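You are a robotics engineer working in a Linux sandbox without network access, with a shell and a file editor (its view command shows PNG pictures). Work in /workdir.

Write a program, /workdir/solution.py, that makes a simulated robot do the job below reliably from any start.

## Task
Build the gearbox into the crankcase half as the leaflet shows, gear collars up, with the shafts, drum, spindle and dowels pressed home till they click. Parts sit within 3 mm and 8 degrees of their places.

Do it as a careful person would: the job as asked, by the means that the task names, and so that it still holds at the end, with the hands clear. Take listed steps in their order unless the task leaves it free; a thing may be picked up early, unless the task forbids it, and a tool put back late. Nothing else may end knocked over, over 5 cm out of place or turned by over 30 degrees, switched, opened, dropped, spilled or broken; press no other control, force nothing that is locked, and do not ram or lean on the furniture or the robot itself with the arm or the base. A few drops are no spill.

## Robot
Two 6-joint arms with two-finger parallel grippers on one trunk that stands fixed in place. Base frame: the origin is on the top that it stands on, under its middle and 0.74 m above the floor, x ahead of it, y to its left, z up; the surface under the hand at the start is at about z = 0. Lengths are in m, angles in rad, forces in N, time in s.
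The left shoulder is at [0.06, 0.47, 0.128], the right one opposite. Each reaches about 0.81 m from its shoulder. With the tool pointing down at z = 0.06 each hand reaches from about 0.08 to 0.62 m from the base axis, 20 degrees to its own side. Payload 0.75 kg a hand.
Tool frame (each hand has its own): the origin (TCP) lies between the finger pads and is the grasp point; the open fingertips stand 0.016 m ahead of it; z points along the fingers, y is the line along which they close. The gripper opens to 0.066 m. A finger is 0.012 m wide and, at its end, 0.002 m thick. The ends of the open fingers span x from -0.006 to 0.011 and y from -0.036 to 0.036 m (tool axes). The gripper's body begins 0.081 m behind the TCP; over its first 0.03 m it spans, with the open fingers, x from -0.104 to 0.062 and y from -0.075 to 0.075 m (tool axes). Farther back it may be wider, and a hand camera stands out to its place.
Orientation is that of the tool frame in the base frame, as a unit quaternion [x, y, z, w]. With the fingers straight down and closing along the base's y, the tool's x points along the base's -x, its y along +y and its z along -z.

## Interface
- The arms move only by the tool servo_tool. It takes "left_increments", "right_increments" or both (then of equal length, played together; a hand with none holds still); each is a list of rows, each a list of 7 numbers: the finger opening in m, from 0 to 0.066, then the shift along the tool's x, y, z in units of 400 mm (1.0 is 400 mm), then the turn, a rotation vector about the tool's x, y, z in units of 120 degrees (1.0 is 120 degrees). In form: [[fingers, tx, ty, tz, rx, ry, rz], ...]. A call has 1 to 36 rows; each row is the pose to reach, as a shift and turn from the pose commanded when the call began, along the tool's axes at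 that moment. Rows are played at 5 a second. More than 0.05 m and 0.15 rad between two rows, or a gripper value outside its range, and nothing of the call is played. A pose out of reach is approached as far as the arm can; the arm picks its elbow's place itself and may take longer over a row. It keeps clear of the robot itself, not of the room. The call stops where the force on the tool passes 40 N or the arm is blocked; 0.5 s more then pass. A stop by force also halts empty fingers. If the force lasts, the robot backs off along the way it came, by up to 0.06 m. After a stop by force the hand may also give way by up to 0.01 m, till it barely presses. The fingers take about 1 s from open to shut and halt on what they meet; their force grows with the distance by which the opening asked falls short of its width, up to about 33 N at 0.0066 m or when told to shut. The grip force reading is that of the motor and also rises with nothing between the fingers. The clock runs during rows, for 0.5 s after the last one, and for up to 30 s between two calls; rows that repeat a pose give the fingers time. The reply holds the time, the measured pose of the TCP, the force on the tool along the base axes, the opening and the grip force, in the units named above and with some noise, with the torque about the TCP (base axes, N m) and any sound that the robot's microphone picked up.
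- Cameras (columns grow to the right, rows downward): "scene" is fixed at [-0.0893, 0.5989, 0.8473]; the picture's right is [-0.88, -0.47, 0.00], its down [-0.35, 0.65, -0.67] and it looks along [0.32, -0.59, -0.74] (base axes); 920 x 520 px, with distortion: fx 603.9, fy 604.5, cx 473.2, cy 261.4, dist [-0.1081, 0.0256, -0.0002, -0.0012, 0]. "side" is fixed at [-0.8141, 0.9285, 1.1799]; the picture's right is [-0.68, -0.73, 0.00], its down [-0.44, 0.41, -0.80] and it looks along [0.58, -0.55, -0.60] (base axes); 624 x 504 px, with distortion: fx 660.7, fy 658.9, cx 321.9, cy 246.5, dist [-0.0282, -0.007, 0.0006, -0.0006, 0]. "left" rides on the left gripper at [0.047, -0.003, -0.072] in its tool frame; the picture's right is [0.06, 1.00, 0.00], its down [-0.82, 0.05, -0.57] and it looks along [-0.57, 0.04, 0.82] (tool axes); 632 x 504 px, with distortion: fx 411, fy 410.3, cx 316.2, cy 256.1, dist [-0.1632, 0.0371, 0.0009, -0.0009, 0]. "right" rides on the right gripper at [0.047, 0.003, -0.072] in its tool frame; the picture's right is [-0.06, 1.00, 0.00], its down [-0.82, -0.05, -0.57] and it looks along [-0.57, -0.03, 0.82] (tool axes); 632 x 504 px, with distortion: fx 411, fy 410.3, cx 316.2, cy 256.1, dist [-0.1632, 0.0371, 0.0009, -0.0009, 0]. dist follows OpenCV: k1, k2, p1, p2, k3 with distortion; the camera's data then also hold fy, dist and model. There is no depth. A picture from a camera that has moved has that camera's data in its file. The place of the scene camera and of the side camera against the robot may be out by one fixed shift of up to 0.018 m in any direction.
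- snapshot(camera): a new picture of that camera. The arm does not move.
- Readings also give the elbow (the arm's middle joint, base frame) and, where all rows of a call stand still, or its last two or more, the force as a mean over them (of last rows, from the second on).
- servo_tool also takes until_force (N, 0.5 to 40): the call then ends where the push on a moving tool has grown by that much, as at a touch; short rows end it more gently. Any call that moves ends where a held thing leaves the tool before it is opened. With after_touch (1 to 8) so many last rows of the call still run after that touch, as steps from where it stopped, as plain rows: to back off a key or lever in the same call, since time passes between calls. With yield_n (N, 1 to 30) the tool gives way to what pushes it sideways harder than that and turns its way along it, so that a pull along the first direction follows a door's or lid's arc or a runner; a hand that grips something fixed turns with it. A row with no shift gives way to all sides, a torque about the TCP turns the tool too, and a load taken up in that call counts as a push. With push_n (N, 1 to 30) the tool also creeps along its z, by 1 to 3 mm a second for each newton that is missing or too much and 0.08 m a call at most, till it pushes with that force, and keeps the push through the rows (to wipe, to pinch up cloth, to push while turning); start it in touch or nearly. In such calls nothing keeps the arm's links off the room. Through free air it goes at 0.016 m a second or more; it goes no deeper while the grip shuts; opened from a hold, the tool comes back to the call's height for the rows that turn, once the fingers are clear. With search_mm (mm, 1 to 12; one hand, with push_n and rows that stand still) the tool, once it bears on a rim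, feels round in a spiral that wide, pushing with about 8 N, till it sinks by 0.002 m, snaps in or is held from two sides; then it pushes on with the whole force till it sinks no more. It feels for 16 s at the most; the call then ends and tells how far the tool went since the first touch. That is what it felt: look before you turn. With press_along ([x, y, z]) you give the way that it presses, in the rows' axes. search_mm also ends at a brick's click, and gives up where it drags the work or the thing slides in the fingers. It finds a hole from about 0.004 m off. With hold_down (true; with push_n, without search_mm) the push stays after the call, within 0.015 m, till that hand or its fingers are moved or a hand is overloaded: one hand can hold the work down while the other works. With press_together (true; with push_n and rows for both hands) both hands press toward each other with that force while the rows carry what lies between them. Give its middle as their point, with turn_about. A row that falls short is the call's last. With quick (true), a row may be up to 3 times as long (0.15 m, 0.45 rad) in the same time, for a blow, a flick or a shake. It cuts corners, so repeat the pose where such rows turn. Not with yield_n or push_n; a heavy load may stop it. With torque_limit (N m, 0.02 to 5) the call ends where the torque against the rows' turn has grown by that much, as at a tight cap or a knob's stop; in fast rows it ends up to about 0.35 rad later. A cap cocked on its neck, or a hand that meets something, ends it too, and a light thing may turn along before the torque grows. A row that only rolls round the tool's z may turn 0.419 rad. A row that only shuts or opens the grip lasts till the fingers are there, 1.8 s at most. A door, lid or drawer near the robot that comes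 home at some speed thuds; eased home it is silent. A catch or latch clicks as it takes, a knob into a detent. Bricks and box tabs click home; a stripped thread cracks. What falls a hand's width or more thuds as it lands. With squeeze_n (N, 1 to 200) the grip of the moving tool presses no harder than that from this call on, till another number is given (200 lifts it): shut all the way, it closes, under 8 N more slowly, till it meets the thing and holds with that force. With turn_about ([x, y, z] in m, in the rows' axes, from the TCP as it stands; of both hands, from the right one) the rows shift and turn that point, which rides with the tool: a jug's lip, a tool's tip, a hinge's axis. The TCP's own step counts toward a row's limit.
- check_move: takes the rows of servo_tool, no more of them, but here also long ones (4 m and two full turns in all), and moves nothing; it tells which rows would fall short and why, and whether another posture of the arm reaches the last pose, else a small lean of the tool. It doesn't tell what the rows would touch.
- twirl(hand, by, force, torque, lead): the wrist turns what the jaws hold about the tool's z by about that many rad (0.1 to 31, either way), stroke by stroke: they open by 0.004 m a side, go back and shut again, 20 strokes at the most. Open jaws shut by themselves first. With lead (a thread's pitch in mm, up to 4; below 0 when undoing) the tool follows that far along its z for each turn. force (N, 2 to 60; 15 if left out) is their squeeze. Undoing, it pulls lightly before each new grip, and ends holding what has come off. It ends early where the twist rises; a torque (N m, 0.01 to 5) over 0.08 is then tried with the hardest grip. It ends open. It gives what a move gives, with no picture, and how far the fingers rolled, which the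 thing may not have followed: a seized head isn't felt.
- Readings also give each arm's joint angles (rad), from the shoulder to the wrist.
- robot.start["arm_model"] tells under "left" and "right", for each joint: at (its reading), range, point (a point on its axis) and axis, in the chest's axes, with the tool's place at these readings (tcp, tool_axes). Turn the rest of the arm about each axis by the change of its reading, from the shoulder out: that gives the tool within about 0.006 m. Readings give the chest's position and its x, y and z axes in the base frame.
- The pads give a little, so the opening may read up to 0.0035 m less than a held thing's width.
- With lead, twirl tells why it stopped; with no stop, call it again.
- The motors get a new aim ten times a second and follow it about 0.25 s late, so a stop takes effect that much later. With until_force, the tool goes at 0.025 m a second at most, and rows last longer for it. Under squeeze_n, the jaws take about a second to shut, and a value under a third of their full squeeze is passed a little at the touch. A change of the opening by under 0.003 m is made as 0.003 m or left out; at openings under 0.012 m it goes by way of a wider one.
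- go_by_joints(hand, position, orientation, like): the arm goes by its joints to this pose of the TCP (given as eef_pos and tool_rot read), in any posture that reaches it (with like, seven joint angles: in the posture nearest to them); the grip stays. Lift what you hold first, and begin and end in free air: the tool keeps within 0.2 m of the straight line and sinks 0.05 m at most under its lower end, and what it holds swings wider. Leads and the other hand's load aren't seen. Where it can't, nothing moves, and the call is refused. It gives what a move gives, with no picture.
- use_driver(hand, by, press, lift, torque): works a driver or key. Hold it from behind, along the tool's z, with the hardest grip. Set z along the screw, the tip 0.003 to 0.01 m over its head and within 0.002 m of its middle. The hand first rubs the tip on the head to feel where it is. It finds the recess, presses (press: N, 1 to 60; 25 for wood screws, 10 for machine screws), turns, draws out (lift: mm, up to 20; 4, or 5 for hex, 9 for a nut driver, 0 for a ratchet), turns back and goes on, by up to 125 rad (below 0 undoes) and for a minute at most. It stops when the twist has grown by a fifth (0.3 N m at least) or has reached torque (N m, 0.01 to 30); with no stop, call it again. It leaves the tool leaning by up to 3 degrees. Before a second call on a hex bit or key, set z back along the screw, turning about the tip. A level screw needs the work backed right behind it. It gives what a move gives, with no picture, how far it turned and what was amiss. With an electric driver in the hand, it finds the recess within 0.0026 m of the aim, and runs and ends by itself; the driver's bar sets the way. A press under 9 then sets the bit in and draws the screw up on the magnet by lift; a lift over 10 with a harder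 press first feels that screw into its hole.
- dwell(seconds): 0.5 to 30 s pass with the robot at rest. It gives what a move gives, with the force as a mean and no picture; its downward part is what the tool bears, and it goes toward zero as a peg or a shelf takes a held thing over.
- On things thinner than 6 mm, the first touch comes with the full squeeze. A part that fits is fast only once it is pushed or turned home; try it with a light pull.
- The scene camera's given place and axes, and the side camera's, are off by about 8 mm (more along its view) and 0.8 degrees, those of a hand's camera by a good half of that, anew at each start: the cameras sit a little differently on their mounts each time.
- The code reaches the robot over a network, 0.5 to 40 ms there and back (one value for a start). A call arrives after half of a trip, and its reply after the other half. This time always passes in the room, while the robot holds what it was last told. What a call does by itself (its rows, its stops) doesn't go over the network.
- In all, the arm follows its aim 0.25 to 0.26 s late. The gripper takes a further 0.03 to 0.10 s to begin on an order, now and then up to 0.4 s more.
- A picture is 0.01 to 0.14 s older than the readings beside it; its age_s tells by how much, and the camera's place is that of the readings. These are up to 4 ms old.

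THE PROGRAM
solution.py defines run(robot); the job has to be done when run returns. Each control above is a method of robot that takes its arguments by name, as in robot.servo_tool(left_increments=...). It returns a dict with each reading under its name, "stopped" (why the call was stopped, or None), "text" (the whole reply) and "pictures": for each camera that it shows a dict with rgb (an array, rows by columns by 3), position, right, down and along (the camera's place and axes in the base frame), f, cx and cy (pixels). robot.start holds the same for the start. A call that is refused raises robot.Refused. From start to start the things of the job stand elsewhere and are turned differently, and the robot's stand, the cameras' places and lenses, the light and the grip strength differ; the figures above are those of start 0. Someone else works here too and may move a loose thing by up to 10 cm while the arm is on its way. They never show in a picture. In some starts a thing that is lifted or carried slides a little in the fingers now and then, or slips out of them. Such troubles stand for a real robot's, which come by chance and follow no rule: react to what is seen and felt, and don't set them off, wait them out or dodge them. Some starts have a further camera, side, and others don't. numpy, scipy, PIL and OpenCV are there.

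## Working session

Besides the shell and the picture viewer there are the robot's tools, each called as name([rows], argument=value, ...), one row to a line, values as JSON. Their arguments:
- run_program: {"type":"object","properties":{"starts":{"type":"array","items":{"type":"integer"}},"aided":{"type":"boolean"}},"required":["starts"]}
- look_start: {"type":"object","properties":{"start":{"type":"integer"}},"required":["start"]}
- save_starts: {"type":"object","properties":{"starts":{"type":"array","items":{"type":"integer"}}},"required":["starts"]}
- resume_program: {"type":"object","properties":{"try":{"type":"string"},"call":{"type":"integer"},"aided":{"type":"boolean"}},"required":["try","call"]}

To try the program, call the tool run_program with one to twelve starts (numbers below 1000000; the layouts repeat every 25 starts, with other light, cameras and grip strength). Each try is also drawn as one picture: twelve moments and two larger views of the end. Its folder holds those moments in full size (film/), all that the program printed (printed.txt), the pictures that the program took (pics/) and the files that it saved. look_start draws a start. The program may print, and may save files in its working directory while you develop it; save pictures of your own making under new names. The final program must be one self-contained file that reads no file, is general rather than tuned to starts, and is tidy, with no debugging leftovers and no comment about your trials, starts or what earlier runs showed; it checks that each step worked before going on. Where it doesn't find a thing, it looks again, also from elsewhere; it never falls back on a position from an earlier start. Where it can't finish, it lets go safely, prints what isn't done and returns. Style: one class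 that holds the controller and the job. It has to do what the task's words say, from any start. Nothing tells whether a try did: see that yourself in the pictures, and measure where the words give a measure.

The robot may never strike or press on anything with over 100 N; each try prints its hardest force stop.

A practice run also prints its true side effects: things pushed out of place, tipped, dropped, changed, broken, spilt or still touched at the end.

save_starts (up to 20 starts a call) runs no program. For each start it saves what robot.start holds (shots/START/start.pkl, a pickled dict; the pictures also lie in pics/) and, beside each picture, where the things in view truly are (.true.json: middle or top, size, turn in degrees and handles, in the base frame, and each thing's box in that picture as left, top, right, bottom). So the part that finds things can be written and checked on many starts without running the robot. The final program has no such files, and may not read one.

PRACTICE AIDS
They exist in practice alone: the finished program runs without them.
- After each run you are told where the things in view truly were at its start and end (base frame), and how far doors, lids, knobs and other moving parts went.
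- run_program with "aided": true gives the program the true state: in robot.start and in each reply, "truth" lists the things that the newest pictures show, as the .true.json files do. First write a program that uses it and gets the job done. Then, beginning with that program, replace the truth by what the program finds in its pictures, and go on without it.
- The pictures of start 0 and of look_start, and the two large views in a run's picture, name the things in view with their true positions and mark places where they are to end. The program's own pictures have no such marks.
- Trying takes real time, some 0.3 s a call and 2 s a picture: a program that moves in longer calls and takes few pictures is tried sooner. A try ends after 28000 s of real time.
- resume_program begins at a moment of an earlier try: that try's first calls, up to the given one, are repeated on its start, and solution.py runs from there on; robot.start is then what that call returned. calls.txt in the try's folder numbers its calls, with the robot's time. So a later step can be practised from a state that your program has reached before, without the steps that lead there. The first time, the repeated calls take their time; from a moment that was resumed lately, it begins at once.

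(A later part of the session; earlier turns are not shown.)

```bash
cd /workdir && sed -n 520,1010p gearbox.py
```

```text
            weights = weights + step
        found = (trust * np.exp(-(misses - rows @ step) ** 2 / 2)).sum() / max(count, expected, 40)
        return found - 0.002 * weights @ weights, weights, found

    trials = np.random.default_rng(0).normal(size=(2500, len(freedom)))
    scores, expected = -0.004 * (trials ** 2).sum(1), 0
    for view, pixels, normals, slopes, shares in linearised(np.zeros(len(freedom))):
        some, expected = slice(None, None, len(pixels) // 120 + 1), expected + shares.sum()
        field = edge_field(view) / (abs(edge_field(view)) + 0.025 ** 2)
        field = cv2.GaussianBlur(field.real, (0, 0), 1.5) + 1j * cv2.GaussianBlur(field.imag, (0, 0), 1.5)
        spots = (pixels[some] + np.einsum("nak,tk->tna", slopes[some], trials)).round().astype(int)
        values = field[spots[..., 1].clip(0, field.shape[0] - 1), spots[..., 0].clip(0, field.shape[1] - 1)]
        agreement = (values @ (normals[some, 0] - 1j * normals[some, 1]) ** 2).real
        scores += agreement / max(values.shape[1], 30) / len(views)
    starts = [np.zeros(len(freedom))]
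    for _ in range(3):
        starts.append(trials[scores.argmax()])
        remoteness = np.linalg.norm((trials - starts[-1]) @ (freedom * [1, 1, 1, 15, 15, 15]), axis=1)
        scores -= 0.1 * (remoteness < spacing * 2)
    _, weights, _ = max((refine(start, (4, 3, 2)) for start in starts), key=first)
    _, weights, found = refine(weights, (2, 2))
    return pose @ motion(weights @ freedom), found


def freedoms(pose, frame, shifts, turns):
    """Twists of a part at `pose`, along and about the axes of another frame, of the sizes given."""
    local = inverse(pose) @ frame
    axes, origin = local[:3, :3].T, local[:3, 3]
    twists = [np.r_[axis * size, 0, 0, 0] for axis, size in zip(axes, shifts)]
    twists += [np.r_[np.cross(origin, axis), axis] * size * DEG for axis, size in zip(axes, turns)]
    return np.array([twist for twist in twists if twist.any()])


# ---------------------------------------------------------------- finding things

CELL = 2.0
GRID = np.stack(np.meshgrid(np.arange(-80, 820, CELL), np.arange(-620, 620, CELL), [0.0], indexing="ij"), -1)[:, :, 0]
WORK_AREA = (abs(GRID[..., 0] - 370) < 370) & (abs(GRID[..., 1]) < 540)
SURVEY = ((520, 0), (330, 160), (130, 110), (150, 320), (350, 350), (480, 190), (600, 340),
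          (130, -90), (320, -190), (160, -290), (350, -390), (480, -210), (600, -350))


def tints(view):
    """The colour of each pixel, judged against the grey of the fingers."""
    if not hasattr(view, "tints"):
        edge_field(view)
        blue, red = (view.channels[name] - np.median(view.channels[name][view.hidden]) for name in ("blue", "red"))
        glare = view.channels["light"] > np.log(222)
        bench = ((blue > 0.16) & ~view.hidden & ~glare).astype(np.float32)
        level = (cv2.blur(blue * bench, (121, 121)) + 0.02 * 0.28) / (cv2.blur(bench, (121, 121)) + 0.02)
        view.tints = np.select([view.hidden, glare, blue > level - 0.13, red > 0.66, blue > -0.3, red > -0.34 * blue],
                               [UNSEEN, STEEL, BENCH, RED, STEEL, BROWN], YELLOW).astype(np.uint8)
    return view.tints


def tints_at(view, points):
    pixels = project(view, points).astype(np.float32)
    return cv2.remap(tints(view), pixels[..., 0], pixels[..., 1], cv2.INTER_NEAREST)


def chart(views, heights):
    """For each cell of the grid at these heights, the share of each colour in what the views show of it."""
    points, votes = GRID + Z * np.asarray(heights)[..., None], np.zeros((6, *GRID.shape[:2]), np.float32)
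    for view in views:
        lines = view.camera[:3, 3] - points
        steepness = lines[..., 2] / np.linalg.norm(lines, axis=-1)
        votes += (tints_at(view, points) == np.arange(6)[:, None, None]) * (steepness > 0.45) * steepness ** 4
    return votes / np.maximum(votes[BENCH:].sum(0), 1e-9)


def patches(mask, width):
    """The cells of each connected patch that is at least so wide, as points."""
    size = int(width / CELL)
    kernel = cv2.getStructuringElement(cv2.MORPH_ELLIPSE, (size, size))
    count, labels = cv2.connectedComponents(cv2.morphologyEx(mask.astype(np.uint8), cv2.MORPH_OPEN, kernel))
    return [GRID[labels == label] for label in range(1, count)]


def widened(mask, margin):
    size = 2 * int(margin / CELL) + 1
    return cv2.dilate(np.uint8(mask), cv2.getStructuringElement(cv2.MORPH_ELLIPSE, (size, size))) > 0


def cells_near(point, radius):
    return np.hypot(GRID[..., 0] - point[0], GRID[..., 1] - point[1]) < radius


def cells_of(points):
    """The rows and the columns of the grid under these points."""
    cells = ((points - GRID[0, 0]) / CELL).round().astype(np.int32)
    return tuple(np.clip(cells[..., axis], 0, GRID.shape[axis] - 1) for axis in (0, 1))


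def relief(things):
    """How high these things reach over each cell of the grid, by what they cover low down."""
    hulls, heights = [], np.zeros(GRID.shape[:2], np.float32)
    for thing in things:
        for solid in thing.solids:
            rim = outline(solid, 8)[0]
            hulls.append(carry(thing.pose, np.r_[rim + Z * solid[6], rim + Z * min(solid[7], solid[6] + 110)]))
    for hull in sorted(hulls, key=lambda points: points[:, 2].max()):
        cv2.fillConvexPoly(heights, cv2.convexHull(np.c_[cells_of(hull)[::-1]]), hull[:, 2].max())
    return heights


def settled(shape, pose, ground):
    """The pose in which a part comes to rest on the ground's relief, propped up where that is uneven."""
    middle, slopes = carry(pose, shape.middle), np.array(list(product(np.arange(-0.48, 0.5, 0.04), repeat=2)))
    points = carry(pose, shape.skin)
    gaps = points[:, 2] - ground[cells_of(points)]
    drops = (gaps + slopes @ (points - middle)[:, :2].T).min(1)
    best = np.argmax(drops - 2 * np.linalg.norm(slopes, axis=1))
    return shift(*middle - Z * drops[best]) @ turn(np.cross(np.r_[slopes[best], 0], Z)) @ shift(*-middle) @ pose


def bounding_box(points):
    """The middle of the smallest rectangle round the points, the angle of its long side, and its sides."""
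    centre, sides, angle = cv2.minAreaRect(points[:, :2].astype(np.float32))
    return np.r_[centre, 0], (angle + 90 * (sides[0] < sides[1])) * DEG, max(sides) + CELL, min(sides) + CELL


def best_views(views, centre, radius, count=2):
    """The views that show a place most fully, most closely and against the barest ground."""
    around = (np.asarray(centre) + outline(disc(radius, 0, 0), radius / 6)[0])[None]

    def merit(view):
        colours, line = tints_at(view, around), view.camera[:3, 3] - centre
        clear = np.mean((colours == BENCH) | (colours == RED))
        return np.mean(colours != UNSEEN) ** 5 * (0.2 + clear) * line[2] ** 3 / (line @ line) ** 2

    ranked = sorted(((merit(view), index) for index, view in enumerate(views)), reverse=True)[:count]
    return [views[index] for value, index in ranked if value >= 0.5 * ranked[0][0]]


def match_silhouette(view, shape, pose, reach):
    """Slides a part over the bench to where its silhouette fits a picture best; gives the fit, to 1, and the pose."""
    scale = view.focal[0] / np.linalg.norm(view.camera[:3, 3] - pose[:3, 3])
    band, reach = int(3 * scale) + 1, int(reach * scale) + 1
    hulls = [project(view, carry(pose, points)) for points in shape.corners]
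    corner = np.floor(np.concatenate(hulls).min(0)).astype(int) - band
    size = np.minimum(np.ceil(np.concatenate(hulls).max(0)).astype(int) + band - corner, 700)
    inside = np.zeros(size[::-1], np.uint8)
    for hull in hulls:
        cv2.fillConvexPoly(inside, cv2.convexHull((hull - corner).round().astype(np.int32)), 1)
    kernel = cv2.getStructuringElement(cv2.MORPH_ELLIPSE, (2 * band + 1, 2 * band + 1))
    core, outside = cv2.erode(inside, kernel), cv2.dilate(inside, kernel) - inside
    lining = inside - core + 0.25 * core
    crop = np.c_[np.eye(2), reach - corner]
    colours = cv2.warpAffine(tints(view), crop, tuple(size + 2 * reach), flags=cv2.INTER_NEAREST)
    own = cv2.morphologyEx(np.uint8(colours == shape.colour), cv2.MORPH_CLOSE, kernel) > 0
    bare = ((colours == BENCH) | (colours == RED)) & ~own
    pairs = (own + 0.4 * (colours > RED) * ~own, lining), (bare + 0.5 * ~bare * ~own, outside)
    scores = sum(cv2.matchTemplate(np.float32(image), np.float32(region / region.sum()), cv2.TM_CCORR)
                 for image, region in pairs) - 1
    _, score, _, spot = cv2.minMaxLoc(scores)
    centre = carry(pose, shape.middle)
    moved = onto_level(view, project(view, centre) + spot - reach, centre[2])[0]
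    return score, shift(*(moved - centre)) @ pose


def teeth_fit(views, shape, pose):
    """How toothed a gear's face looks at this model's radius, against the radius where it looks most so."""
    radii, angles, ripple = np.arange(10, 33, 0.25), np.linspace(0, 2 * np.pi, 360), 0
    points = carry(pose, radii[:, None, None] * spokes(angles) + Z * 10 * (pose[2, 2] > 0))
    for view in views:
        light = sample(view.channels["light"], project(view, points))
        ripple = ripple + np.median(abs(light[:, 3:] - light[:, :-3]), axis=1)
    ripple = np.convolve(ripple, np.ones(9), "same")
    return np.interp(shape.radius + 0.2, radii, ripple) / ripple.max()


def end_for_end(shape, pose):
    return pose @ shift(z=shape.height) @ turn(X * np.pi)


def drum_by_grooves(views, pose):
    """The drum's pose, turned end for end if its grooves say so: the foot's half has two wide plain bands."""
    heights, evidence = np.arange(15, 65.1, 0.5), 0.0
    plain = 1.0 * ((heights < 19.5) | (abs(heights - 35.5) < 3))
    for view in views:
        eye = carry(inverse(pose), view.camera[:3, 3])
        angles = np.arctan2(eye[1], eye[0]) + np.linspace(-0.9, 0.9, 25)
        points = 15 * spokes(angles)[:, None] + heights[:, None] * Z
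        evidence += sample(view.channels["light"], project(view, carry(pose, points))).mean(0) @ (plain - plain[::-1])
    return pose if evidence > 0 else end_for_end(MODELS["shift drum"], pose)


def grounded(shape, attitude):
    """A part in this attitude, touching the bench with its middle over the origin."""
    centre = carry(attitude, shape.middle)
    return shift(-centre[0], -centre[1], -carry(attitude, np.concatenate(shape.corners))[:, 2].min()) @ attitude


def levelled(shape, pose):
    """A part set flat on the bench with its middle over the origin, turned as little as may be from its pose."""
    axis, upright = pose[:3, 2], abs(pose[2, 2]) > 0.7
    normal = np.cross(axis, Z * np.sign(axis[2]) if upright else unit(axis * [1, 1, 0]))
    return grounded(shape, turn(unit(normal) * np.arcsin(np.linalg.norm(normal))) @ pose)


def righted(shape, pose):
    """How to set a part down so that it comes nearer to standing as it is built in, and how it then rests.

    A gear or fork that has tipped over is let go aslant and topples; a gear that is upside down goes on its rim first.
    """
    if shape.kind in PRESSED:
        return [levelled(shape, pose)] * 2
    up, slant = pose[2, :3], 30 * (pose[2, 2] < 0.7 and shape.kind != "strainer")
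    if pose[2, 2] < -0.7 and shape.kind != "strainer":
        up, slant = -X, 65 if shape.kind == "fork" else 90
    aslant = grounded(shape, turn(unit(np.cross(up, Z)) * slant * DEG))
    return aslant, aslant if slant == 90 else grounded(shape, np.eye(4))


def look_alikes(shape, pose, fallen):
    """The poses of a resting part that have much the same silhouette."""
    if shape.kind == "strainer":
        return [pose, pose @ shift(*shape.middle) @ turn(Y * 90 * DEG) @ shift(*-shape.middle)]
    lopsided = shape.kind == "shaft" or fallen and shape.kind in ("gear", "fork") and shape.colour != BROWN
    return [pose, end_for_end(shape, pose)][:1 + lopsided]


def resting_poses(shape, fallen=False):
    """The ways in which a part can lie on the bench with its middle over the origin."""
    period = 360 if shape.kind in ("shaft", "fork", "strainer") else 180
    spins = [turn(Z * angle) for angle in np.arange(0, period, 15) * DEG]
    on_side = turn(Y * 90 * DEG) @ turn(Z * 90 * DEG)
    if shape.kind == "fork":
        ways = [np.eye(4)] + [on_side @ turn(Z * roll * DEG) for roll in (13, 167) if fallen]
    elif shape.kind in ("gear", "washer"):
        return [np.eye(4)] + [spin @ grounded(shape, on_side) for spin in spins if fallen and shape.kind == "gear"]
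    else:
        ways = [on_side]
    return [spin @ grounded(shape, way) for way in ways for spin in spins]


# ---------------------------------------------------------------- the case

# Round edges in the case: centre, radius, the picture's channel that shows it, and the sign of the step outward.
CASE_CIRCLES = (
    (0, 0, 40, 12.85, "red", -1), (0, 0, 40, 9.2, "red", 1), (0, -40, 40, 12.85, "red", -1),
    (0, -40, 40, 9.2, "red", 1), (6, 72, 38.3, 21.4, "red", -1), (6, 72, 38.3, 15.5, "red", 1),
    (0, 0, 40, 19.2, "light", -1), (0, -40, 40, 19.2, "light", -1), (6, 72, 38.3, 33.3, "light", -1),
    (-23.7, -77.9, 40, 12.1, "light", -1), (63, -20, 40, 12.1, "light", -1), (-50, 72, 55, 9.8, "light", -1),
    (52, -94, 55, 9.8, "light", -1))
CASE_RINGS = [*(ring for x, y, z, radius, _, _ in CASE_CIRCLES for ring in rings((radius, z), centre=(x, y))),
              *(ring for place in (MAIN, COUNTER, SPINDLE, DRUM) for ring in rings((6.2, 39.8), centre=place)),
              *(ring for place in DOWELS for ring in rings((4.8, 54.6), centre=place)), *rings((5, 106.4), centre=RAIL)]
PLATE = np.array([[-80.0, -135.0], [110.0, -135.0], [110.0, 130.0], [-80.0, 130.0]])
PLATE_TOP = 8.0
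LOOKOUTS = ((350, -55), (330, 130), (330, -230), (200, 0))
# The hand's roll and lean, and the camera's distance, for each view of the case.
CASE_VIEWS = ((0, 15, 270), (-50, 15, 230), (-100, 25, 220), (0, 35, 250), (50, 15, 230), (100, 25, 220),
              (170, 25, 230), (0, 5, 200))


def case_edges(eye):
    """Edge samples of the case for an eye in its frame: points, outward normals, channels, signs."""
    circle = spokes(np.linspace(0, 2 * np.pi, 48, endpoint=False))
    groups = [(np.array([x, y, z]) + radius * circle, circle, channel, sign)
              for x, y, z, radius, channel, sign in CASE_CIRCLES]
    for start, end in zip(PLATE, np.roll(PLATE, -1, 0)):
        outward = unit(np.array([end[1] - start[1], start[0] - end[0], 0]))
        height = 0.0 if (eye[:2] - start) @ outward[:2] > 0 else PLATE_TOP
        groups.append((np.linspace([*start, height], [*end, height], 32)[1:-1], np.tile(outward, (30, 1)), "red", -1))
    return (np.concatenate([group[0] for group in groups]), np.concatenate([group[1] for group in groups]),
            np.concatenate([[group[2]] * len(group[0]) for group in groups]),
            np.concatenate([[group[3]] * len(group[0]) for group in groups]))


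def find_seals(view):
    """A rough pose of the case from the red seals of its two small bearings, or None."""
    contours, nesting = cv2.findContours((view.channels["red"] > 0.45).astype(np.uint8),
                                         cv2.RETR_CCOMP, cv2.CHAIN_APPROX_NONE)
    seals = []
    for hole, links in zip(contours, nesting[0] if contours else ()):
        ring = contours[links[3]]
        if links[3] < 0 or len(hole) < 24 or not 0.25 < cv2.contourArea(hole) / cv2.contourArea(ring) < 0.75:
            continue
        rim = onto_level(view, ring[:, 0], 40)[:, :2]
        centre = np.linalg.lstsq(np.c_[2 * rim, np.ones(len(rim))], (rim ** 2).sum(1), rcond=None)[0][:2]
        radii = np.linalg.norm(rim - centre, axis=1)
        if 9 < radii.mean() < 17 and radii.std() < 0.1 * radii.mean() and centre[0] < 520:
            seals.append(centre)
    if len(seals) != 2:
        return None
    counter, main = sorted(seals, key=lambda centre: centre[1])
    step = main - counter
    if not 30 < np.linalg.norm(step) < 50:
        return None
    eye = view.camera[:3, 3]
    origin = eye + (np.r_[main, 40] - eye) * 40 / np.linalg.norm(step)
    return shift(*origin) @ turn(Z * np.arctan2(-step[0], step[1])) @ shift(z=-40)


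def fit_case(view, pose):
    """Fits the case's edges from a rough pose; gives the pose and its covariance, or None."""
    for reach, count in ((4, 192), (8, 288), (8, None), (6, None), (4, None), (3, None), (2, None), (2, None)):
        eye = carry(inverse(pose), view.camera[:3, 3])
        points, normals, channels, signs = (item[:count] for item in case_edges(eye))
        pixels = project(view, carry(pose, points))
        along = unit(project(view, carry(pose, points + 0.1 * np.cross(Z, normals))) - pixels)
        across = np.c_[along[:, 1], -along[:, 0]]
        across *= np.sign(((project(view, carry(pose, points + 0.1 * normals)) - pixels) * across).sum(1))[:, None]
        steps = np.arange(-reach - 1, reach + 1.1, 0.5)
        lines = pixels[:, None] + steps[:, None] * across[:, None]
        profile = np.where((channels == "red")[:, None], sample(view.channels["red"], lines) / 2,
                           sample(view.channels["light"], lines))
        slope = (profile[:, 2:] - profile[:, :-2]) * signs[:, None]
        best = np.clip(slope.argmax(1), 1, slope.shape[1] - 2)
        before, peak, after = (slope[np.arange(len(best)), best + k] for k in (-1, 0, 1))
        offset = steps[1:-1][best] + 0.25 * (before - after) / np.minimum(before - 2 * peak + after, -1e-9)
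        good = ((peak > 0.04) & (peak >= before) & (peak >= after) & (pixels > 3).all(1)
                & (pixels < np.array(view.rgb.shape[1::-1]) - 4).all(1))
        found = (pixels + offset[:, None] * across)[good]

        def misfit(twist):
            moved = project(view, carry(pose @ motion(twist * [1, 1, 1, .01, .01, .01]), points[good]))
            return np.r_[((moved - found) * across[good]).sum(1), 0.05 * twist]

        fit = least_squares(misfit, np.zeros(6), loss="cauchy", f_scale=max(0.3, reach / 6), max_nfev=12)
        pose = pose @ motion(fit.x * [1, 1, 1, .01, .01, .01])
    close = abs(fit.fun) < 0.5
    if close.sum() < 300 or np.median(abs(fit.fun)) > 0.42:
        return None
    jacobian = fit.jac[close] / [1, 1, 1, .01, .01, .01]
    return pose, np.linalg.inv(jacobian.T @ jacobian)


def likeliest_offset(misses, sight):
    """Where an opening most likely lies from its estimate, after touches that missed it.

    The estimate is least sure along the camera's line of sight.
    """
    steps = np.arange(-4, 4.1, 0.25)
    offsets = np.stack(np.meshgrid(steps, steps, [0.0], indexing="ij"), -1)[:, :, 0]
    spread = 0.7 ** 2 * np.eye(2) + 1.2 ** 2 * np.outer(sight[:2], sight[:2])
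    belief = (1 + (offsets[..., :2] @ np.linalg.inv(spread) * offsets[..., :2]).sum(-1) / 5) ** -3.5
    for miss in misses:
        belief *= 1 - 0.8 * np.exp(-((offsets - miss)[..., :2] ** 2).sum(-1) / (2 * 0.65 ** 2))
    belief = cv2.GaussianBlur(belief, (0, 0), 2)
    return offsets[np.unravel_index(belief.argmax(), belief.shape)]


class GearboxBuilder:
    """The controller of both arms, and the job."""

    def __init__(self, robot):
        self.robot = robot
        self.reading = dict(robot.start)
        self.offsets = {hand: np.zeros(6) for hand in SIDE}
        self.mount = {hand: CAMERA_MOUNT[hand].copy() for hand in SIDE}
        self.seatings = {hand: [] for hand in SIDE}
        self.lead = {hand: np.zeros(6) for hand in SIDE}
        self.opening = {hand: min(66.0, self.width(hand)) for hand in SIDE}
        self.case, self.clicked = None, False
        self.sightings = []
        self.fixtures = [Record(pose=np.eye(4), solids=ROBOT)]
        self.parts = [Record(name=stage.name, model=MODELS[stage.name], solids=MODELS[stage.name].solids,
                             stage=stage, pose=None, find=None, hand=None, built=False, fallen=False, ends_known=False)
                      for stage in STAGES]
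        self.racks, self.finds, self.held = {}, [], None
        self.mistakes, self.mishaps, self.least_score = [], [], 0.85
        self.ground = np.zeros(GRID.shape[:2], np.float32)
        self.filled = self.unchecked = np.zeros(GRID.shape[:2], bool)
        self.clutter, self.last_seen = [], np.array([300.0, 0.0, 0.0])

    # ------------------------------------------------------------ readings

    def width(self, hand):
        return 1000 * self.reading[hand + "_width"]

    def listen(self, reply):
        """Keeps track of whether the part being built in has clicked home; gives the reply."""
        sounds = "".join(line for line in reply["text"].splitlines() if "heard" in line)
        self.clicked = (self.clicked or "snap" in sounds) and "pop" not in sounds
        return reply

    def fell_short(self):
        return "out of reach" in self.reading["text"]

    def joints(self, hand):
        """The motors' angles, sharpened by the finer reading of the tool's position."""
        joints = np.delete(np.array(self.reading[hand + "_joint angles"], float), 2)
        tool, points, axes = arm_chain(hand, joints)
        jacobian = np.cross(axes, tool[:3, 3] - points).T
        miss = 1000 * np.array(self.reading[hand + "_eef_pos"]) - tool[:3, 3]
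        return joints + jacobian.T @ np.linalg.solve(jacobian @ jacobian.T + 1e3 * np.eye(3), miss)

    def true_tool(self, hand, joints, offsets=None):
        offsets = self.offsets[hand] if offsets is None else offsets
        return arm_chain(hand, joints + offsets)[0]

    def tool(self, hand):
        return self.true_tool(hand, self.joints(hand))

    def joints_for(self, hand, pose):
        return arm_joints(hand, pose) - self.offsets[hand]

    def look(self, hand):
        """A picture from a hand's camera. Its given place tells the joints' angles, once its given mount is known."""
        picture, given = self.listen(self.robot.snapshot(camera=hand))["pictures"][hand], np.eye(4)
        u, _, vt = np.linalg.svd(np.c_[picture["right"], picture["down"], picture["along"]])
        given[:3, :3], given[:3, 3] = u @ vt, 1000 * np.asarray(picture["position"])
        nominal = arm_chain(hand, self.joints(hand))[0] @ CAMERA_MOUNT[hand]
        self.seatings[hand].append(twist_of(inverse(nominal) @ given))
        joints = arm_joints(hand, given @ inverse(CAMERA_MOUNT[hand] @ motion(np.median(self.seatings[hand], axis=0))))
        tool = self.true_tool(hand, joints)
        return Record(hand=hand, joints=joints, tool=tool, camera=tool @ self.mount[hand], rgb=picture["rgb"],
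                      width=self.width(hand), channels=colour_channels(picture["rgb"]),
                      focal=np.array([picture["f"], picture["fy"]]), distortion=np.asarray(picture["dist"], float),
                      centre=np.array([picture["cx"], picture["cy"]]) - 0.5)

    # ------------------------------------------------------------ moving

    def command(self, hand):
        """The joint angles that the motors aim at."""
        joints = self.joints(hand)
        return joints - sag_and_play(hand, joints)[0] + self.lead[hand]

    def servo(self, hand, twists):
        """Plays one row for each of these moves from the commanded pose, with the opening last asked for."""
        rows = [[self.opening[hand] / 1000, *(twist / ROW_UNITS).tolist()] for twist in twists]
        self.reading = self.listen(self.robot.servo_tool(**{hand + "_increments": rows}))

    def send(self, hand, poses, way, hold=1, touching=False):
        """Sends poses for the motors to aim at; `way` is the direction in which each joint is to end its move."""
        start, aims = self.joints(hand), [arm_chain(hand, self.command(hand))[0]]
        for pose in poses:
            step = twist_of(inverse(aims[-1]) @ pose)
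            count = int(max(np.linalg.norm(step[:3]) / 46, np.linalg.norm(step[3:]) / 0.14)) + 1
            aims += [aims[-1] @ motion(share * step) for share in np.arange(1, count + 1) / count]
        for index in range(0, len(aims) - 1, 33):
            twists = [twist_of(inverse(aims[index]) @ aim) for aim in aims[index + 1:index + 34]]
            self.servo(hand, twists + twists[-1:] * hold)
            if self.reading["stopped"]:
                break
        end = self.joints(hand)
        sag, play = sag_and_play(hand, end)
        lead = (arm_joints(hand, aims[-1]) - end + sag + np.pi) % (2 * np.pi) - np.pi
        if self.reading["stopped"]:
            lead = np.zeros(6)
        elif not touching:
            lead = np.where((abs(end - start) > 2e-3) & (way != 0), way * play, np.clip(lead, -play, play))
        self.lead[hand] = lead
        if self.held and self.width(self.held.hand) < 1.5:
            raise InterruptedError(f"The {self.held.name} has slipped from the fingers.")
        return self.reading["stopped"]

    def play(self, hand, path, push=0.0, **options):
        """Sends a joint path, leading each joint by its sag, its friction and the push asked for."""
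        last, way, poses = self.joints(hand), np.zeros(6), []
        for joints in path:
            moving = abs(joints - last) > 5e-4
            way, last = np.where(moving, np.sign(joints - last), way), np.where(moving, joints, last)
            sag, play = sag_and_play(hand, joints)
            poses.append(arm_chain(hand, joints - sag + way * play + push)[0])
        return self.send(hand, poses, way, **options)

    def slide(self, hand, point, places, speed=2.5, **options):
        """Brings a point of the tool through places nearby by shifts alone, which the arm follows best."""
        joints, lead, way, poses = self.joints(hand), self.lead[hand], np.zeros(6), []
        aim, corners = arm_chain(hand, self.command(hand))[0], np.vstack([carry(self.tool(hand), point), places])
        for target in np.concatenate([np.linspace(start, end, min(int(np.linalg.norm(end - start) / speed) + 2, 30))[1:]
                                      for start, end in zip(corners, corners[1:])]):
            sag, play = sag_and_play(hand, joints)
            for _ in range(25):
                lead = (arm_joints(hand, aim) + sag - joints + np.pi) % (2 * np.pi) - np.pi
                step = lead - np.clip(lead, -play, play)
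                miss = target - carry(self.true_tool(hand, joints + step), point)
                if np.linalg.norm(miss) < 0.1:
                    break
                aim = shift(*0.8 * miss) @ aim
            joints, way = joints + step, np.sign(step)
            poses.append(aim)
        return self.send(hand, poses, way, **options)

    def lean_on(self, hand, point, force):
        """Presses straight down with a point of the tool, from where it stands; gives the place that it gets to."""
        joints = self.joints(hand)
        tool, points, axes = arm_chain(hand, joints + self.offsets[hand])
        strain = np.cross(axes, carry(tool, point) - points) @ -Z * force / 1000 / JOINT_STIFFNESS
        sag, play = sag_and_play(hand, joints)
        rest = joints - sag + play * (JOINT_PLAY_BY_LOAD > 0) * (force > 0)
        self.send(hand, [arm_chain(hand, rest + share * strain)[0] for share in (0.5, 0.8, 1)], np.zeros(6),
                  hold=4 * (force > 0), touching=True)
        return carry(self.tool(hand), point)

    def lower(self, hand, point, bottom, force):
        """Lowers a point of the tool toward a height, leaning on it where it is held up; gives the height reached."""
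        height = carry(self.tool(hand), point)[2]
```

```bash
cd /workdir && sed -n 1010,1500p gearbox.py
```

```text
        height = carry(self.tool(hand), point)[2]
        while height > bottom + 1:
            before, step = height, min(height - bottom, 8)
            self.glide(hand, shift(z=-step) @ self.tool(hand), 3, touching=True)
            height = carry(self.tool(hand), point)[2]
            if height > max(before - step / 2, bottom + 1):
                height = self.lean_on(hand, point, force)[2]
            if height > before - 1:
                break
        return height

    def follow(self, hand, corners, speed=30.0, **options):
        """Moves through the joint angles given, easing in and out; gives the reason for a stop."""
        corners = np.array([self.joints(hand), *corners])
        dense = np.vstack([*(np.linspace(a, b, 6, endpoint=False) for a, b in zip(corners, corners[1:])), corners[-1]])
        poses = [arm_chain(hand, joints)[0] for joints in dense]
        twists = np.array([twist_of(inverse(a) @ b) for a, b in zip(poses, poses[1:])])
        cost = np.maximum(np.linalg.norm(twists[:, :3], axis=1) / speed, np.linalg.norm(twists[:, 3:], axis=1) / 0.11)
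        progress = np.r_[0, np.cumsum(cost + 1e-9)]
        count = int(np.ceil(progress[-1] + 2 * min(progress[-1], 1.0)))
        pace = np.minimum(np.minimum(np.arange(1, count + 1), np.arange(count, 0, -1)), 3)
        marks = np.cumsum(pace) / pace.sum() * progress[-1]
        path = np.array([np.interp(marks, progress, angles) for angles in dense.T]).T
        for piece in np.array_split(path, -(-count // 31)):
            stopped = self.play(hand, piece, **options)
            if stopped:
                return stopped
        return None

    def straight(self, hand, pose, start=None):
        """Joint angles along the straight line to a pose."""
        start = self.tool(hand) if start is None else start
        twist = twist_of(inverse(start) @ pose)
        count = int(max(np.linalg.norm(twist[:3]) / 20, np.linalg.norm(twist[3:]) / 0.15)) + 1
        return [self.joints_for(hand, start @ motion(twist * (k + 1) / count)) for k in range(count)]

    def close_in(self, hand, point, place, tolerance=0.55, leeway=2.5):
        """Brings a point of the tool down on a place in ever shorter steps; tells whether nothing hindered that."""
        for _ in range(8):
            miss = carry(self.tool(hand), point) - place
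            if np.hypot(miss[0], miss[1]) < tolerance and abs(miss[2]) < leeway:
                break
            if self.slide(hand, point, place + Z * max(0.0, 0.5 * miss[2] - 0.5), 5) or self.fell_short():
                return False
        return True

    def touch_down(self, hand, point, place):
        """Sets a point of the tool down on a place; gives where it came down."""
        self.close_in(hand, point, place + Z * 3.5, 0.7, 2.0)
        for _ in range(3):
            play = sag_and_play(hand, self.joints(hand))[1]
            self.lead[hand] = np.clip(self.lead[hand], -play, play)
            stopped = self.slide(hand, point, place - Z, 1.2, touching=True)
            if stopped or carry(self.tool(hand), point)[2] < place[2] + 1:
                break
        return carry(self.tool(hand), point)

    def set_fingers(self, hand, opening):
        self.opening[hand] = opening
        self.servo(hand, np.zeros((2 + int(abs(opening - self.width(hand)) / 13), 6)))

    # ------------------------------------------------------------ calibration

    def viewpoint(self, hand, target, distance, attitude, above=0.25):
        """The tool pose from which the target shows `above` the picture's middle, clear of the fingers."""
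        camera = attitude @ self.mount[hand]
        line = unit(camera[:3, 2] - above * camera[:3, 1])
        return shift(*(np.asarray(target) - distance * line - camera[:3, 3])) @ attitude

    def sight_case(self, view):
        rough = find_seals(view)
        fitted = None if rough is None else fit_case(view, rough)
        if fitted is not None:
            covariance = fitted[1] + np.diag([0.1, 0.1, 0.1, 4e-4, 4e-4, 4e-4]) ** 2
            self.sightings.append(Record(hand=view.hand, joints=view.joints, seen=inverse(view.camera) @ fitted[0],
                                         weight=np.linalg.cholesky(np.linalg.inv(covariance)).T))
        return fitted is not None

    def calibrate(self):
        """Looks at the case from several sides with each hand, then solves for the arms' errors."""
        views = []
        for hand in ("right", "left"):
            self.park(OTHER[hand])
            for count, (lookout, (roll, lean, distance)) in enumerate(product(LOOKOUTS, CASE_VIEWS)):
                if count >= len(CASE_VIEWS) and sum(sighting.hand == hand for sighting in self.sightings) > 4:
                    break
                target = np.r_[lookout, 40] if self.case is None else carry(self.case, [10, -10, 40])
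                bearing = np.arctan2(*(target - SHOULDER[hand])[1::-1])
                attitude = turn(Z * bearing) @ turn(-Y * lean * DEG) @ pointing_down(roll * DEG)
                pose = within_reach(hand, self.viewpoint(hand, target, distance, attitude))
                self.follow(hand, [self.joints_for(hand, pose)])
                views.append(self.look(hand))
                if self.sight_case(views[-1]) and self.case is None:
                    self.case = views[-1].camera @ self.sightings[0].seen
            else:
                raise LookupError("the case isn't in clear sight")
        self.solve_calibration()
        for view in views:
            view.tool = self.true_tool(view.hand, view.joints)
            view.camera = view.tool @ self.mount[view.hand]
        return views

    def solve_calibration(self):
        """Finds the joint offsets, the camera mounts and the case's pose that explain all sightings."""
        spread = np.r_[np.full(6, 0.03), np.full(3, 4.0), np.full(3, 0.005)]
        spread, yaw = np.r_[spread, spread, 100.0, 100.0, 0.3, 0.3], np.arctan2(self.case[1, 0], self.case[0, 0])

        def unpack(values):
            values = values * spread
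            arms = {hand: (values[k:k + 6], CAMERA_MOUNT[hand] @ motion(values[k + 6:k + 12]))
                    for hand, k in zip(SIDE, (0, 12))}
            return arms, shift(*self.case[:3, 3] * [1, 1, 0] + values[24:27]) @ turn(Z * (yaw + values[27]))

        def misfit(values):
            arms, case = unpack(values)
            errors = [s.weight @ twist_of(inverse(self.true_tool(s.hand, s.joints, arms[s.hand][0])
                                                  @ arms[s.hand][1] @ s.seen) @ case) for s in self.sightings]
            return np.concatenate([*errors, values])

        rough = least_squares(misfit, np.zeros(28), max_nfev=6).x
        arms, self.case = unpack(least_squares(misfit, rough, loss="soft_l1", f_scale=2, max_nfev=15).x)
        for hand, (offsets, mount) in arms.items():
            self.offsets[hand], self.mount[hand] = offsets, mount

    # ------------------------------------------------------------ planning

    def gaps(self, points, leave_out=None):
        """The distance from the points to the table and to each thing near them."""
        gaps = [points[:, 2].min()]
        low, high = points.min(0), points.max(0)
        for thing in (*self.fixtures, *self.racks.values(), *self.clutter, *self.parts):
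            if thing is leave_out or thing is self.held or thing.pose is None:
                continue
            solids = np.asarray(thing.solids)
            centres = carry(thing.pose, np.c_[solids[:, :2], solids[:, 6:].mean(1)])
            extents = np.linalg.norm(np.c_[solids[:, 3:5] + solids[:, 5:6], (solids[:, 7] - solids[:, 6]) / 2], axis=1)
            near = np.linalg.norm(np.clip(centres, low, high) - centres, axis=1) < extents + 20
            if near.any():
                span = np.ptp(centres[near], axis=0) + extents[near].max() + 20
                close = (abs(points - centres[near].mean(0)) < span).all(1)
                if close.any():
                    gaps.append(distances(solids[near], carry(inverse(thing.pose), points[close])).min())
        return np.array(gaps)

    def stance_cost(self, hand, pose, openings, rise, part=None):
        """How awkward it is to bring the hand straight down to a pose from `rise` above; inf if it can't."""
        joints, raised = self.joints_for(hand, pose), self.joints_for(hand, shift(z=rise) @ pose)
        margin = min(joint_margin(joints), joint_margin(raised))
        if margin < 0.04 or abs(joints - raised).max() > 1.0:
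            return np.inf
        points = carry(pose, hand_skin(*openings))
        floor = points[-len(HAND_BODY):, 2].min()
        if floor < 2 or points[:, 2].min() < 0.5:
            return np.inf
        gaps = np.r_[floor, self.gaps(points, part)[1:]]
        if gaps.min() < 0.4:
            return np.inf
        stretch, fold, lean = 0.9 / (joints[2] - 0.2), max(0.0, joints[2] - 2.5), np.arccos(min(1.0, -pose[2, 2]))
        crowding = max(0.0, (KEEP_OUT[:, 3] - np.linalg.norm(points[::4, None] - KEEP_OUT[:, :3], axis=-1)).max())
        return (((4.3 / gaps) ** 2).sum() + 0.15 / margin + stretch ** 3 + 40 * fold + 0.8 * crowding
                + 1.5 * lean ** 2 + 0.1 * joints[3] ** 2)

    def picks(self, part, pose, tight=False):
        """The holds on a part at a pose that the arms can reach.

        Tight ones come down off its middle or askew, and leave it to the closing fingers to line it up.
        A span tells where the pads may go: how far along the part's axis, from how far below that point to how far
        above it, across what width, and with the hand at which headings.
        """
        shape, origin, axis, skews, rolls, slant = part.model, pose[:3, 3], pose[:3, 2], (0,), (0,), np.eye(4)
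        headings, leans = np.arange(0, 360, 10) * DEG, np.arange(-50, 51, 10) * DEG
        square = np.arctan2(pose[1, 0], pose[0, 0]) + np.array([0, np.pi])
        if abs(axis[2]) < 0.7:
            lengthwise = np.arctan2(axis[1], axis[0]) + np.array([0, np.pi])
            crosswise, leans = lengthwise + np.pi / 2, np.arange(-70, 71, 10 if tight else 5) * DEG
            spans = {"gear": [(5, -4, 4, 2 * shape.radius, lengthwise)],
                     "fork": [(13, -5, 5, 16, lengthwise)],
                     "drum": [(52, -5, 9, 30, lengthwise), (40, -4, 9, 30, lengthwise), (40, 7.5, 15, 56, crosswise)],
                     "dowel": [(21, -3.7, 3.7, 10, lengthwise), (12, -3.7, 3.7, 24, crosswise)],
                     "strainer": [(27, -1.9, 2.5, 36, lengthwise)],
                     "shaft": [(shape.height - 22, -5, 5, 15, lengthwise)]}
            skews = (0, -14, 14, -28, 28) if tight else skews
            rolls = (0, -13, 13, -26, 26) if shape.kind == "drum" or tight and shape.kind in PRESSED else rolls
        elif axis[2] < 0:
            leans = np.arange(-60, 61, 5) * DEG
            spans = {"gear": [(5, -4, 5, 2 * shape.radius, square)], "fork": [(7, -5, 5, 16, square)]}
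        else:
            if shape.kind == "shaft":
                leans, slant = leans[leans > 15 * DEG], turn(np.cross(Z, axis))
            raised = origin[2] > np.median(self.ground[cells_near(origin, 13)]) + 2.5
            spans = {"gear": [(5, -3.5, 5, 2 * shape.radius, headings)],
                     "fork": [(11, -5.5, 5, 16, headings)],
                     "washer": [(1, -3.5, 3.5, 26, headings) if raised else (1, -0.4, 1, 26, headings)],
                     "shaft": [(shape.height - 44, -9, 9, 15, headings)],
                     "drum": [(58, -8, 8, 30, headings)],
                     "dowel": [(20, -5, 4, 10, headings)],
                     "strainer": [(29, -5, 5, 5, square), (29, -5, 5, 36, square + np.pi / 2)]}
        picks = []
        for along, low, high, width, headings in spans[shape.kind]:
            x, y, z = centre = origin + along * axis
            lowest = max(z + low, np.median(self.ground[cells_near(centre, width / 2)]) + 0.7)
            for heading, lean in product(headings, leans):
                attitude = slant @ pointing_down(heading, lean)
                grip = inverse(pose) @ pinch_pose(x, y, lowest, max(z + high, lowest + 1), attitude)
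                offsets = [3.5 * turn(Z * (heading + k * np.pi / 2))[:3, 0] for k in range(4 * tight)]
                for skew, roll, offset in product(skews, rolls, [np.zeros(3), *offsets]):
                    held = shift(*centre) @ turn(Z * skew * DEG) @ shift(*-centre) @ pose @ turn(Z * roll * DEG)
                    stance, risk = shift(*offset) @ held @ grip, abs(skew) / 4 + 2 * offset.any()
                    picks += [Record(hand=hand, pose=held, grip=grip, stance=stance, risk=risk, width=width,
                                     opening=min(66, width + 12 + abs(skew) / 3), sink=1.5 * (low > -2))
                              for hand in SIDE if joint_margin(self.joints_for(hand, stance)) > 0.04]
        return picks

    def pick_cost(self, part, pick):
        mishaps = sum(hand == pick.hand and apart(pose, pick.stance, 70) < 30 for hand, pose in self.mishaps)
        return (self.stance_cost(pick.hand, pick.stance, (pick.width, pick.opening), 40, part) + pick.risk
                + 20 * pick.stance[2, 1] ** 2 + 12 * mishaps)

    def holds(self, part, pose, tight=False):
        """The holds on a part at a pose, which may be either way round if its two ends look alike."""
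        kind, ways = part.model.kind, [pose]
        if pose[2, 2] < 0.7 and (kind == "strainer" or kind == "dowel" and not part.ends_known):
            ways = [pose, end_for_end(part.model, pose)]
        elif kind == "gear" and pose[2, 2] < -0.7:
            ways = [pose @ turn(Z * spin) for spin in np.arange(0, 180, 10) * DEG]
        return [pick for way in ways for pick in self.picks(part, way, tight)]

    def view_cost(self, part, camera, pose):
        """How poorly a camera sees a part's foot and a fork's prongs: too flat, end-on, cut off or hidden."""
        steepness, (_, down, ahead) = unit(carry(inverse(pose), camera[:3, 3]))[2], carry(inverse(camera), pose[:3, 3])
        hidden = self.gaps(np.linspace(pose[:3, 3], camera[:3, 3], 12)[2:], part).min() < 2
        prongs = carry(inverse(camera) @ pose, np.c_[FORK_PROFILE[0], np.zeros(len(FORK_PROFILE[0]))])
        rows, columns = prongs[:, 1] / prongs[:, 2], prongs[:, 0] / prongs[:, 2]
        shown = np.mean((rows > -0.6) & (rows < 0.3 * abs(columns) - 0.2)) if part.model.kind == "fork" else 1.0
        end_on = max(0.0, steepness - 0.95) * (part.model.kind in ("drum", "strainer"))
        flat = 60 * (0.68 - steepness) if part.model.kind == "dowel" else 25 * (0.6 - steepness)
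        return (12 * max(0.0, 0.5 - shown) + max(0.0, flat) + 150 * end_on
                + 50 * max(0.0, np.arctan2(-down, ahead) - 0.47) + 6 * hidden)

    def release_cost(self, part, pick, goal, pose):
        """How awkward it is to bring a part that is held like this to a pose."""
        tool = pose @ pick.grip
        key = pick.hand, *np.round(tool[:3].ravel() * np.tile([20, 20, 20, 0.5], 3)).astype(int)
< truncated lines 244-253 >
...pest pose in which to let go of a part that is held like this, after its cost."""
        best = np.inf, None
        for drop in goal.drops:
            penalty = 0.5 * (drop - goal.drops[0])
            for spin in np.arange(goal.spins * (best[0] > penalty + 2)) * 2 * np.pi / goal.spins:
                pose = shift(z=drop) @ goal.pose @ turn(Z * spin)
                best = min(best, (self.release_cost(part, pick, goal, pose) + penalty, pose), key=first)
        return best

    def plan(self, part, picks, goal):
        """The cheapest of these holds by which to take a part and bring it straight down to its goal."""
        best = Record(cost=np.inf)
        for pick in picks:
            key = pick.hand, *np.round(pick.grip[:3].ravel(), 2)
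            if key not in goal.known:
                goal.known[key] = self.best_release(part, pick, goal)[0]
            pick.cost, pick.goal = goal.known[key], goal
            if pick.cost < best.cost:
                pick.cost += self.pick_cost(part, pick)
                best = min(best, pick, key=lambda option: option.cost)
        return best

    def free_places(self, near):
        """Places on the bench with room round them that both hands reach, the nearest first."""
        parts = [part for part in self.parts if part.pose is not None and part.pose is not near]
        free = WORK_AREA & (relief([*self.fixtures, *self.racks.values(), *parts, *self.clutter]) == 0)
        places, room = GRID[::20, ::20], cv2.distanceTransform(np.uint8(free), cv2.DIST_L2, 3)[::20, ::20] * CELL
        cost = (np.linalg.norm(places - near[:3, 3], axis=-1) / 4 + np.linalg.norm(places - [220, 0, 0], axis=-1) / 2
                - 2 * np.minimum(room, 90))
        return places[room > 45][np.argsort(cost[room > 45])]

    def roomy_holds(self, part, picks, rest):
        """The cheapest of these holds, after their costs, that keep the hand off the bench when the part rests so."""
        options = [(self.pick_cost(part, pick), pick) for pick in picks
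                   if carry(rest @ pick.grip, HAND_BODY)[:, 2].min() > 0]
        return sorted((option for option in options if option[0] < np.inf), key=first)[:10]

    def onward_cost(self, part, pose, goal):
        """How awkward it is to bring a part from a pose to its goal or, if it has tipped over, to right it."""
        picks, tipped = self.holds(part, pose), pose[2, 2] < 0.7 and part.model.kind not in PRESSED
        righting = self.roomy_holds(part, picks, righted(part.model, pose)[0]) if tipped else []
        return min([self.plan(part, picks, goal).cost] + [cost + 14 for cost, _ in righting])

    def plan_relay(self, part, picks, goal, rest, after):
        """The cheapest way to lay a part down elsewhere, as `rest`, and take it on from there, as `after`."""
        best, picks = Record(cost=np.inf), self.roomy_holds(part, picks, rest)
        for tried, place in enumerate(self.free_places(part.pose)[:60:2] if picks else ()):
            for angle in np.arange(0, 360, 20) * DEG:
                spot = shift(*place) @ turn(Z * angle)
                stop = Record(pose=spot @ rest, drops=(0.5, 3), spins=1, entry=None, above=50, known={})
                options = [(cost + self.best_release(part, pick, stop)[0], pick) for cost, pick in picks]
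                cost, pick = min(options, key=first)
                if cost < best.cost - 3:
                    cost += self.onward_cost(part, spot @ after, goal)
                if cost < best.cost - 3:
                    best = altered(pick, cost=cost, goal=stop)
            if best.cost < picks[0][0] + 11 + 0.7 * tried:
                break
        return best

    def plan_turn_over(self, part, goal):
        """The cheapest way to draw a dowel that is in head first, and lay it down to go in the other way round."""
        shape, best = part.model, Record(cost=np.inf)
        hole, swap = altered(goal, drops=(1, 3, 5), known={}), end_for_end(shape, np.eye(4))
        for place in self.free_places(part.pose)[:90:3]:
            for angle in np.arange(0, 360, 30) * DEG:
                rest = shift(*place) @ turn(Z * angle) @ resting_poses(shape)[0]
                out = self.plan(part, self.holds(part, rest @ swap), hole)
                cost = out.cost
                if cost < best.cost:
                    cost += min(40, self.plan(part, self.holds(part, rest), goal).cost)
                if cost < best.cost:
                    raised = self.best_release(part, out, hole)[1]
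                    pose, stance = shift(z=hole.pose[2, 3] - raised[2, 3]) @ raised @ swap, raised @ out.grip
                    best = altered(out, cost=cost, pose=pose, stance=stance, grip=inverse(pose) @ stance,
                                   goal=Record(pose=rest, entry=None))
            if best.cost < 26:
                break
        return best

    def plan_stage(self, part):
        """How to take a part next: straight to its place if that is easy, else by way of the bench."""
        stage, spins = part.stage, {"fork": 1, "strainer": 2}.get(part.model.kind, 36)
        goal = Record(pose=self.case @ stage.seat, drops=stage.drops, spins=spins, entry=stage.entry,
                      above=max(stage.entry + 8, 112), known={})
        if part.pose[2, 2] < -0.7 and part.model.kind == "dowel":
            return self.plan_turn_over(part, goal)
        picks = self.holds(part, part.pose)
        if not any(self.pick_cost(part, pick) < 22 for pick in picks):
            picks = self.holds(part, part.pose, tight=True)
        best, shape = self.plan(part, picks, goal), part.model
        if self.in_case(shape, part.pose) or part.pose[2, 2] > 0.7 and shape.kind not in ("gear", "fork"):
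            return best
        relays = [(15, righted(shape, part.pose))]
        if part.pose[2, 2] < 0.7 and shape.kind not in PRESSED:
            relays.append((35, [settled(shape, levelled(shape, part.pose), 0 * self.ground)] * 2))
        for bearable, (rest, after) in relays:
            if best.cost > bearable:
                relay = self.plan_relay(part, picks, goal, rest, after)
                best = relay if relay.cost + 8 < best.cost else best
        return best

    def lifted(self, hand, joints, height):
        """Joint angles with the tool raised to a height: straight up if the arm can, else swung up by one joint."""
        pose, hinge = self.true_tool(hand, joints), 2 if joints[2] > 1.3 else 1
        above = self.joints_for(hand, within_reach(hand, shift(z=height - pose[2, 3]) @ pose))
        if joint_margin(above) > 0 and abs(above - joints).max() < 0.8:
            return above
        for _ in range(3):
            pose, points, axes = arm_chain(hand, joints + self.offsets[hand])
            lever = max(150.0, np.cross(pose[:3, 3] - points[hinge], axes[hinge])[2])
            joints = joints - np.eye(6)[hinge] * max(0.0, height - pose[2, 3]) / lever
        return joints

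    def route(self, hand, goal, extra_height):
        """Joint angles up from where the hand is, across at the lowest safe height, and down to the goal."""
        start, points, routes = self.tool(hand), hand_skin(self.width(hand))[::2], []
        if self.held is not None and self.held.hand == hand:
            points = np.r_[points, carry(inverse(self.held.grip), self.held.model.skin)]
        lowest = max(start[2, 3], goal[2, 3]) + extra_height
        for height in np.arange(lowest, max(345, lowest + 1), 20):
            up, down = [self.joints(hand)], [self.joints_for(hand, goal)]
            for path, end in ((up, start), (down, goal)):
                for z in np.arange(height, end[2, 3] + 0.5, -20)[::-1]:
                    path.append(self.lifted(hand, path[-1], z))
            count = int(abs((down[-1] - up[-1]) * [40, 25, 20, 8, 12, 8]).max()) + 2
            across = [self.lifted(hand, joints, height) for joints in np.linspace(up[-1], down[-1], count)]
            room = min(self.gaps(carry(self.true_tool(hand, joints), points)).min() for joints in across)
            routes.append((min(room, 14), -height, up[1:] + across[1:-1] + down[::-1]))
            if room >= 14:
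                break
        return max(routes, key=lambda route: route[:2])[2]

    def travel(self, hand, goal):
        """Moves to a pose, and by a higher way if it is stopped; tells whether it got there."""
        return any(not self.follow(hand, self.route(hand, goal, extra), speed) for extra, speed in ((0, 30), (60, 12)))

    def park(self, hand):
        self.travel(hand, shift(280, -400 * SIDE[hand], 250) @ pointing_down(15 * DEG * SIDE[hand]))

    def glide(self, hand, pose, speed=8.0, **options):
        return self.follow(hand, self.straight(hand, pose), speed, **options)

    def make_way(self, hand):
        """Parks the other hand, unless it is parked."""
        if np.linalg.norm(self.tool(OTHER[hand])[:3, 3] - [280, 400 * SIDE[hand], 250]) > 25:
            self.park(OTHER[hand])

    # ------------------------------------------------------------ searching

    def look_at(self, place, distance=310, slant=0):
        """A picture of a place, from as near to this slant from overhead as a hand gets with ease."""
        options = []
        for hand in SIDE:
            now = self.joints(hand)
            for heading in np.arange(0, 360, 30) * DEG:
                for lean in np.array([-45, -32, -20, -8, 5, 18]):
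                    pose = self.viewpoint(hand, place, distance, pointing_down(heading, lean * DEG))
                    cost = ((lean + 20 - slant) / 11.5) ** 2 + 0.4 * abs(self.joints_for(hand, pose) - now).sum()
                    options.append((cost + 0.01 * place[1] * SIDE[hand], hand, pose))
        best = np.inf, None, None
        for cost, hand, pose in sorted(options, key=first):
            if cost < best[0]:
                best = min(best, (cost + self.stance_cost(hand, pose, (66,), 0), hand, pose), key=first)
        if best[1] is None:
            return None
        _, hand, pose = best
        self.make_way(hand)
        self.opening[hand] = 66
        self.travel(hand, pose)
        return self.look(hand)

    def on_plate(self, points, margin=0.0):
        local = carry(inverse(self.case), points)[..., :2]
        return ((local > PLATE[0] - margin) & (local < PLATE[2] + margin)).all(-1)

    def in_case(self, shape, pose):
        return distances(CASE[1:], carry(inverse(self.case) @ pose, shape.middle) * [1, 1, 0] + Z * 10) < 2

    def find_surroundings(self, shares):
        """Adds the case, the leaflet behind it and the walls at the bench's end to the fixtures."""
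        bench = carry(inverse(self.case), GRID[shares[BENCH] > 0.6])
        back, right = np.percentile(bench[:, 0], 99.9), np.percentile(bench[:, 1], 0.1)
        self.fixtures += [Record(pose=self.case, solids=CASE),
                          Record(pose=self.case, solids=[block((back + 50, -900), (back + 50, 900), 100, 0, 900),
                                                         block((-900, right - 50), (900, right - 50), 100, 0, 900)])]
        ahead = carry(inverse(self.case), GRID)[..., 0] > PLATE[2, 0]
        covered = ahead & (shares[BENCH] < 0.2) & shares[BENCH:].any(0)
        sheet = carry(inverse(self.case), max(patches(covered, 60), key=len))
        lanes = np.percentile(sheet[:, 1], np.arange(5, 96, 5))
        front = np.median([sheet[abs(sheet[:, 1] - y) < CELL, 0].min() for y in lanes])
        sides = np.sort(sheet[abs(sheet[:, 0] - front - 25) < 15, 1])[[0, -1]]
        self.fixtures.append(Record(pose=self.case @ shift(front - 3, sides.mean()) @ turn(Y * 25 * DEG),
                                    solids=[block((0, 0), (250, 0), np.ptp(sides) + 8, 0, 320)]))

    def slot_fits(self, views, rack, pose, lost=()):
        """For each slot of a rack at this pose: its part's name, how surely the part is in it, and the part's pose.

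        A shaft that is among the lost parts may be leaning in its hole.
        """
        for name, slot in rack.slots:
            shape, seat = MODELS[name], pose @ slot
            best = best_views(views, carry(seat, shape.middle), 35)
            place, found = fit_part(best, shape, seat, freedoms(seat, pose, (1.5, 1.5, 0), (0, 0, 0)))
            if shape.kind == "shaft" and name in lost:
                leaning, share = fit_part(best, shape, seat, freedoms(seat, seat, (1.5, 1.5, 0), (6, 6, 0)))
                place, found = (leaning, share) if share > max(found + 0.1, 0.4) else (place, found)
            fit = max(match_silhouette(view, shape, place, 1)[0] for view in best) if shape.colour == STEEL else 0.4
            yield name, (0.5 + found + fit) * (found > 0.28 and fit > 0.05), place

    def find_racks(self, views):
        """Finds the wooden racks that these views show whole; what was noted on a rack that has moved is given up."""
        shares = chart(views, RACK_TOP - 1)
        wood = np.uint8((shares[BROWN] > 0.3) & (shares[BENCH] < 0.35))
        wood = cv2.morphologyEx(wood, cv2.MORPH_CLOSE, np.ones((7, 7)))
        cut_off = widened(~shares[BENCH:].any(0), 6)
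        for patch, (index, rack) in product(patches(wood, 22), enumerate(RACKS)):
            centre, angle, length, width = bounding_box(patch)
            if abs(length - rack.length) < 14 and abs(width - rack.width) < 12 and cut_off[cells_of(patch)].sum() < 12:
                board = [block((-rack.length / 2, 0), (rack.length / 2, 0), rack.width, 0, RACK_TOP)]
                shape = model("rack", BROWN, board, [rectangle(rack.length, rack.width, 0, RACK_TOP)])
                pose, before = shift(*centre) @ turn(Z * angle), self.racks.get(index)
                freedom = freedoms(pose, pose, (2, 2, 0), (0, 0, 1.5))
                pose, _ = fit_part(best_views(views, centre, length / 2, 3), shape, pose, freedom)
                pose = max(pose, pose @ turn(Z * np.pi), key=lambda way: way[:3, 0] @ before.pose[:3, 0] if before
                           else sum(score for _, score, _ in self.slot_fits(views, rack, way)))
                if before and apart(pose, before.pose, 80) > 10:
                    self.finds = [find for find in self.finds if not relief([before])[cells_of(find.centre)]]
                self.racks[index] = Record(pose=pose, solids=board + rack.ribs)
        self.ground = relief([Record(pose=self.case, solids=CASE[:1]), *self.racks.values()])

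    def resting_freedom(self, shape, pose, reach):
        """How a resting part may differ from its pose; on uneven ground or leaning in a hole it may also tilt."""
        if shape.kind == "shaft" and 0.9 < pose[2, 2] < 0.9999:
            return freedoms(pose, shift(*pose[:3, 3]), (reach, reach, 0), (2, 2, 0))
        points = carry(pose, shape.skin)
        under = np.array([self.ground[cells_of(points + 3 * way)] for way in (X, Y, -X, -Y)])
        propped = np.ptp(under) > 3 and (pose[2, 2] < 0.995 or shape.kind in ("gear", "fork"))
        centre = shift(*carry(pose, shape.middle))
```

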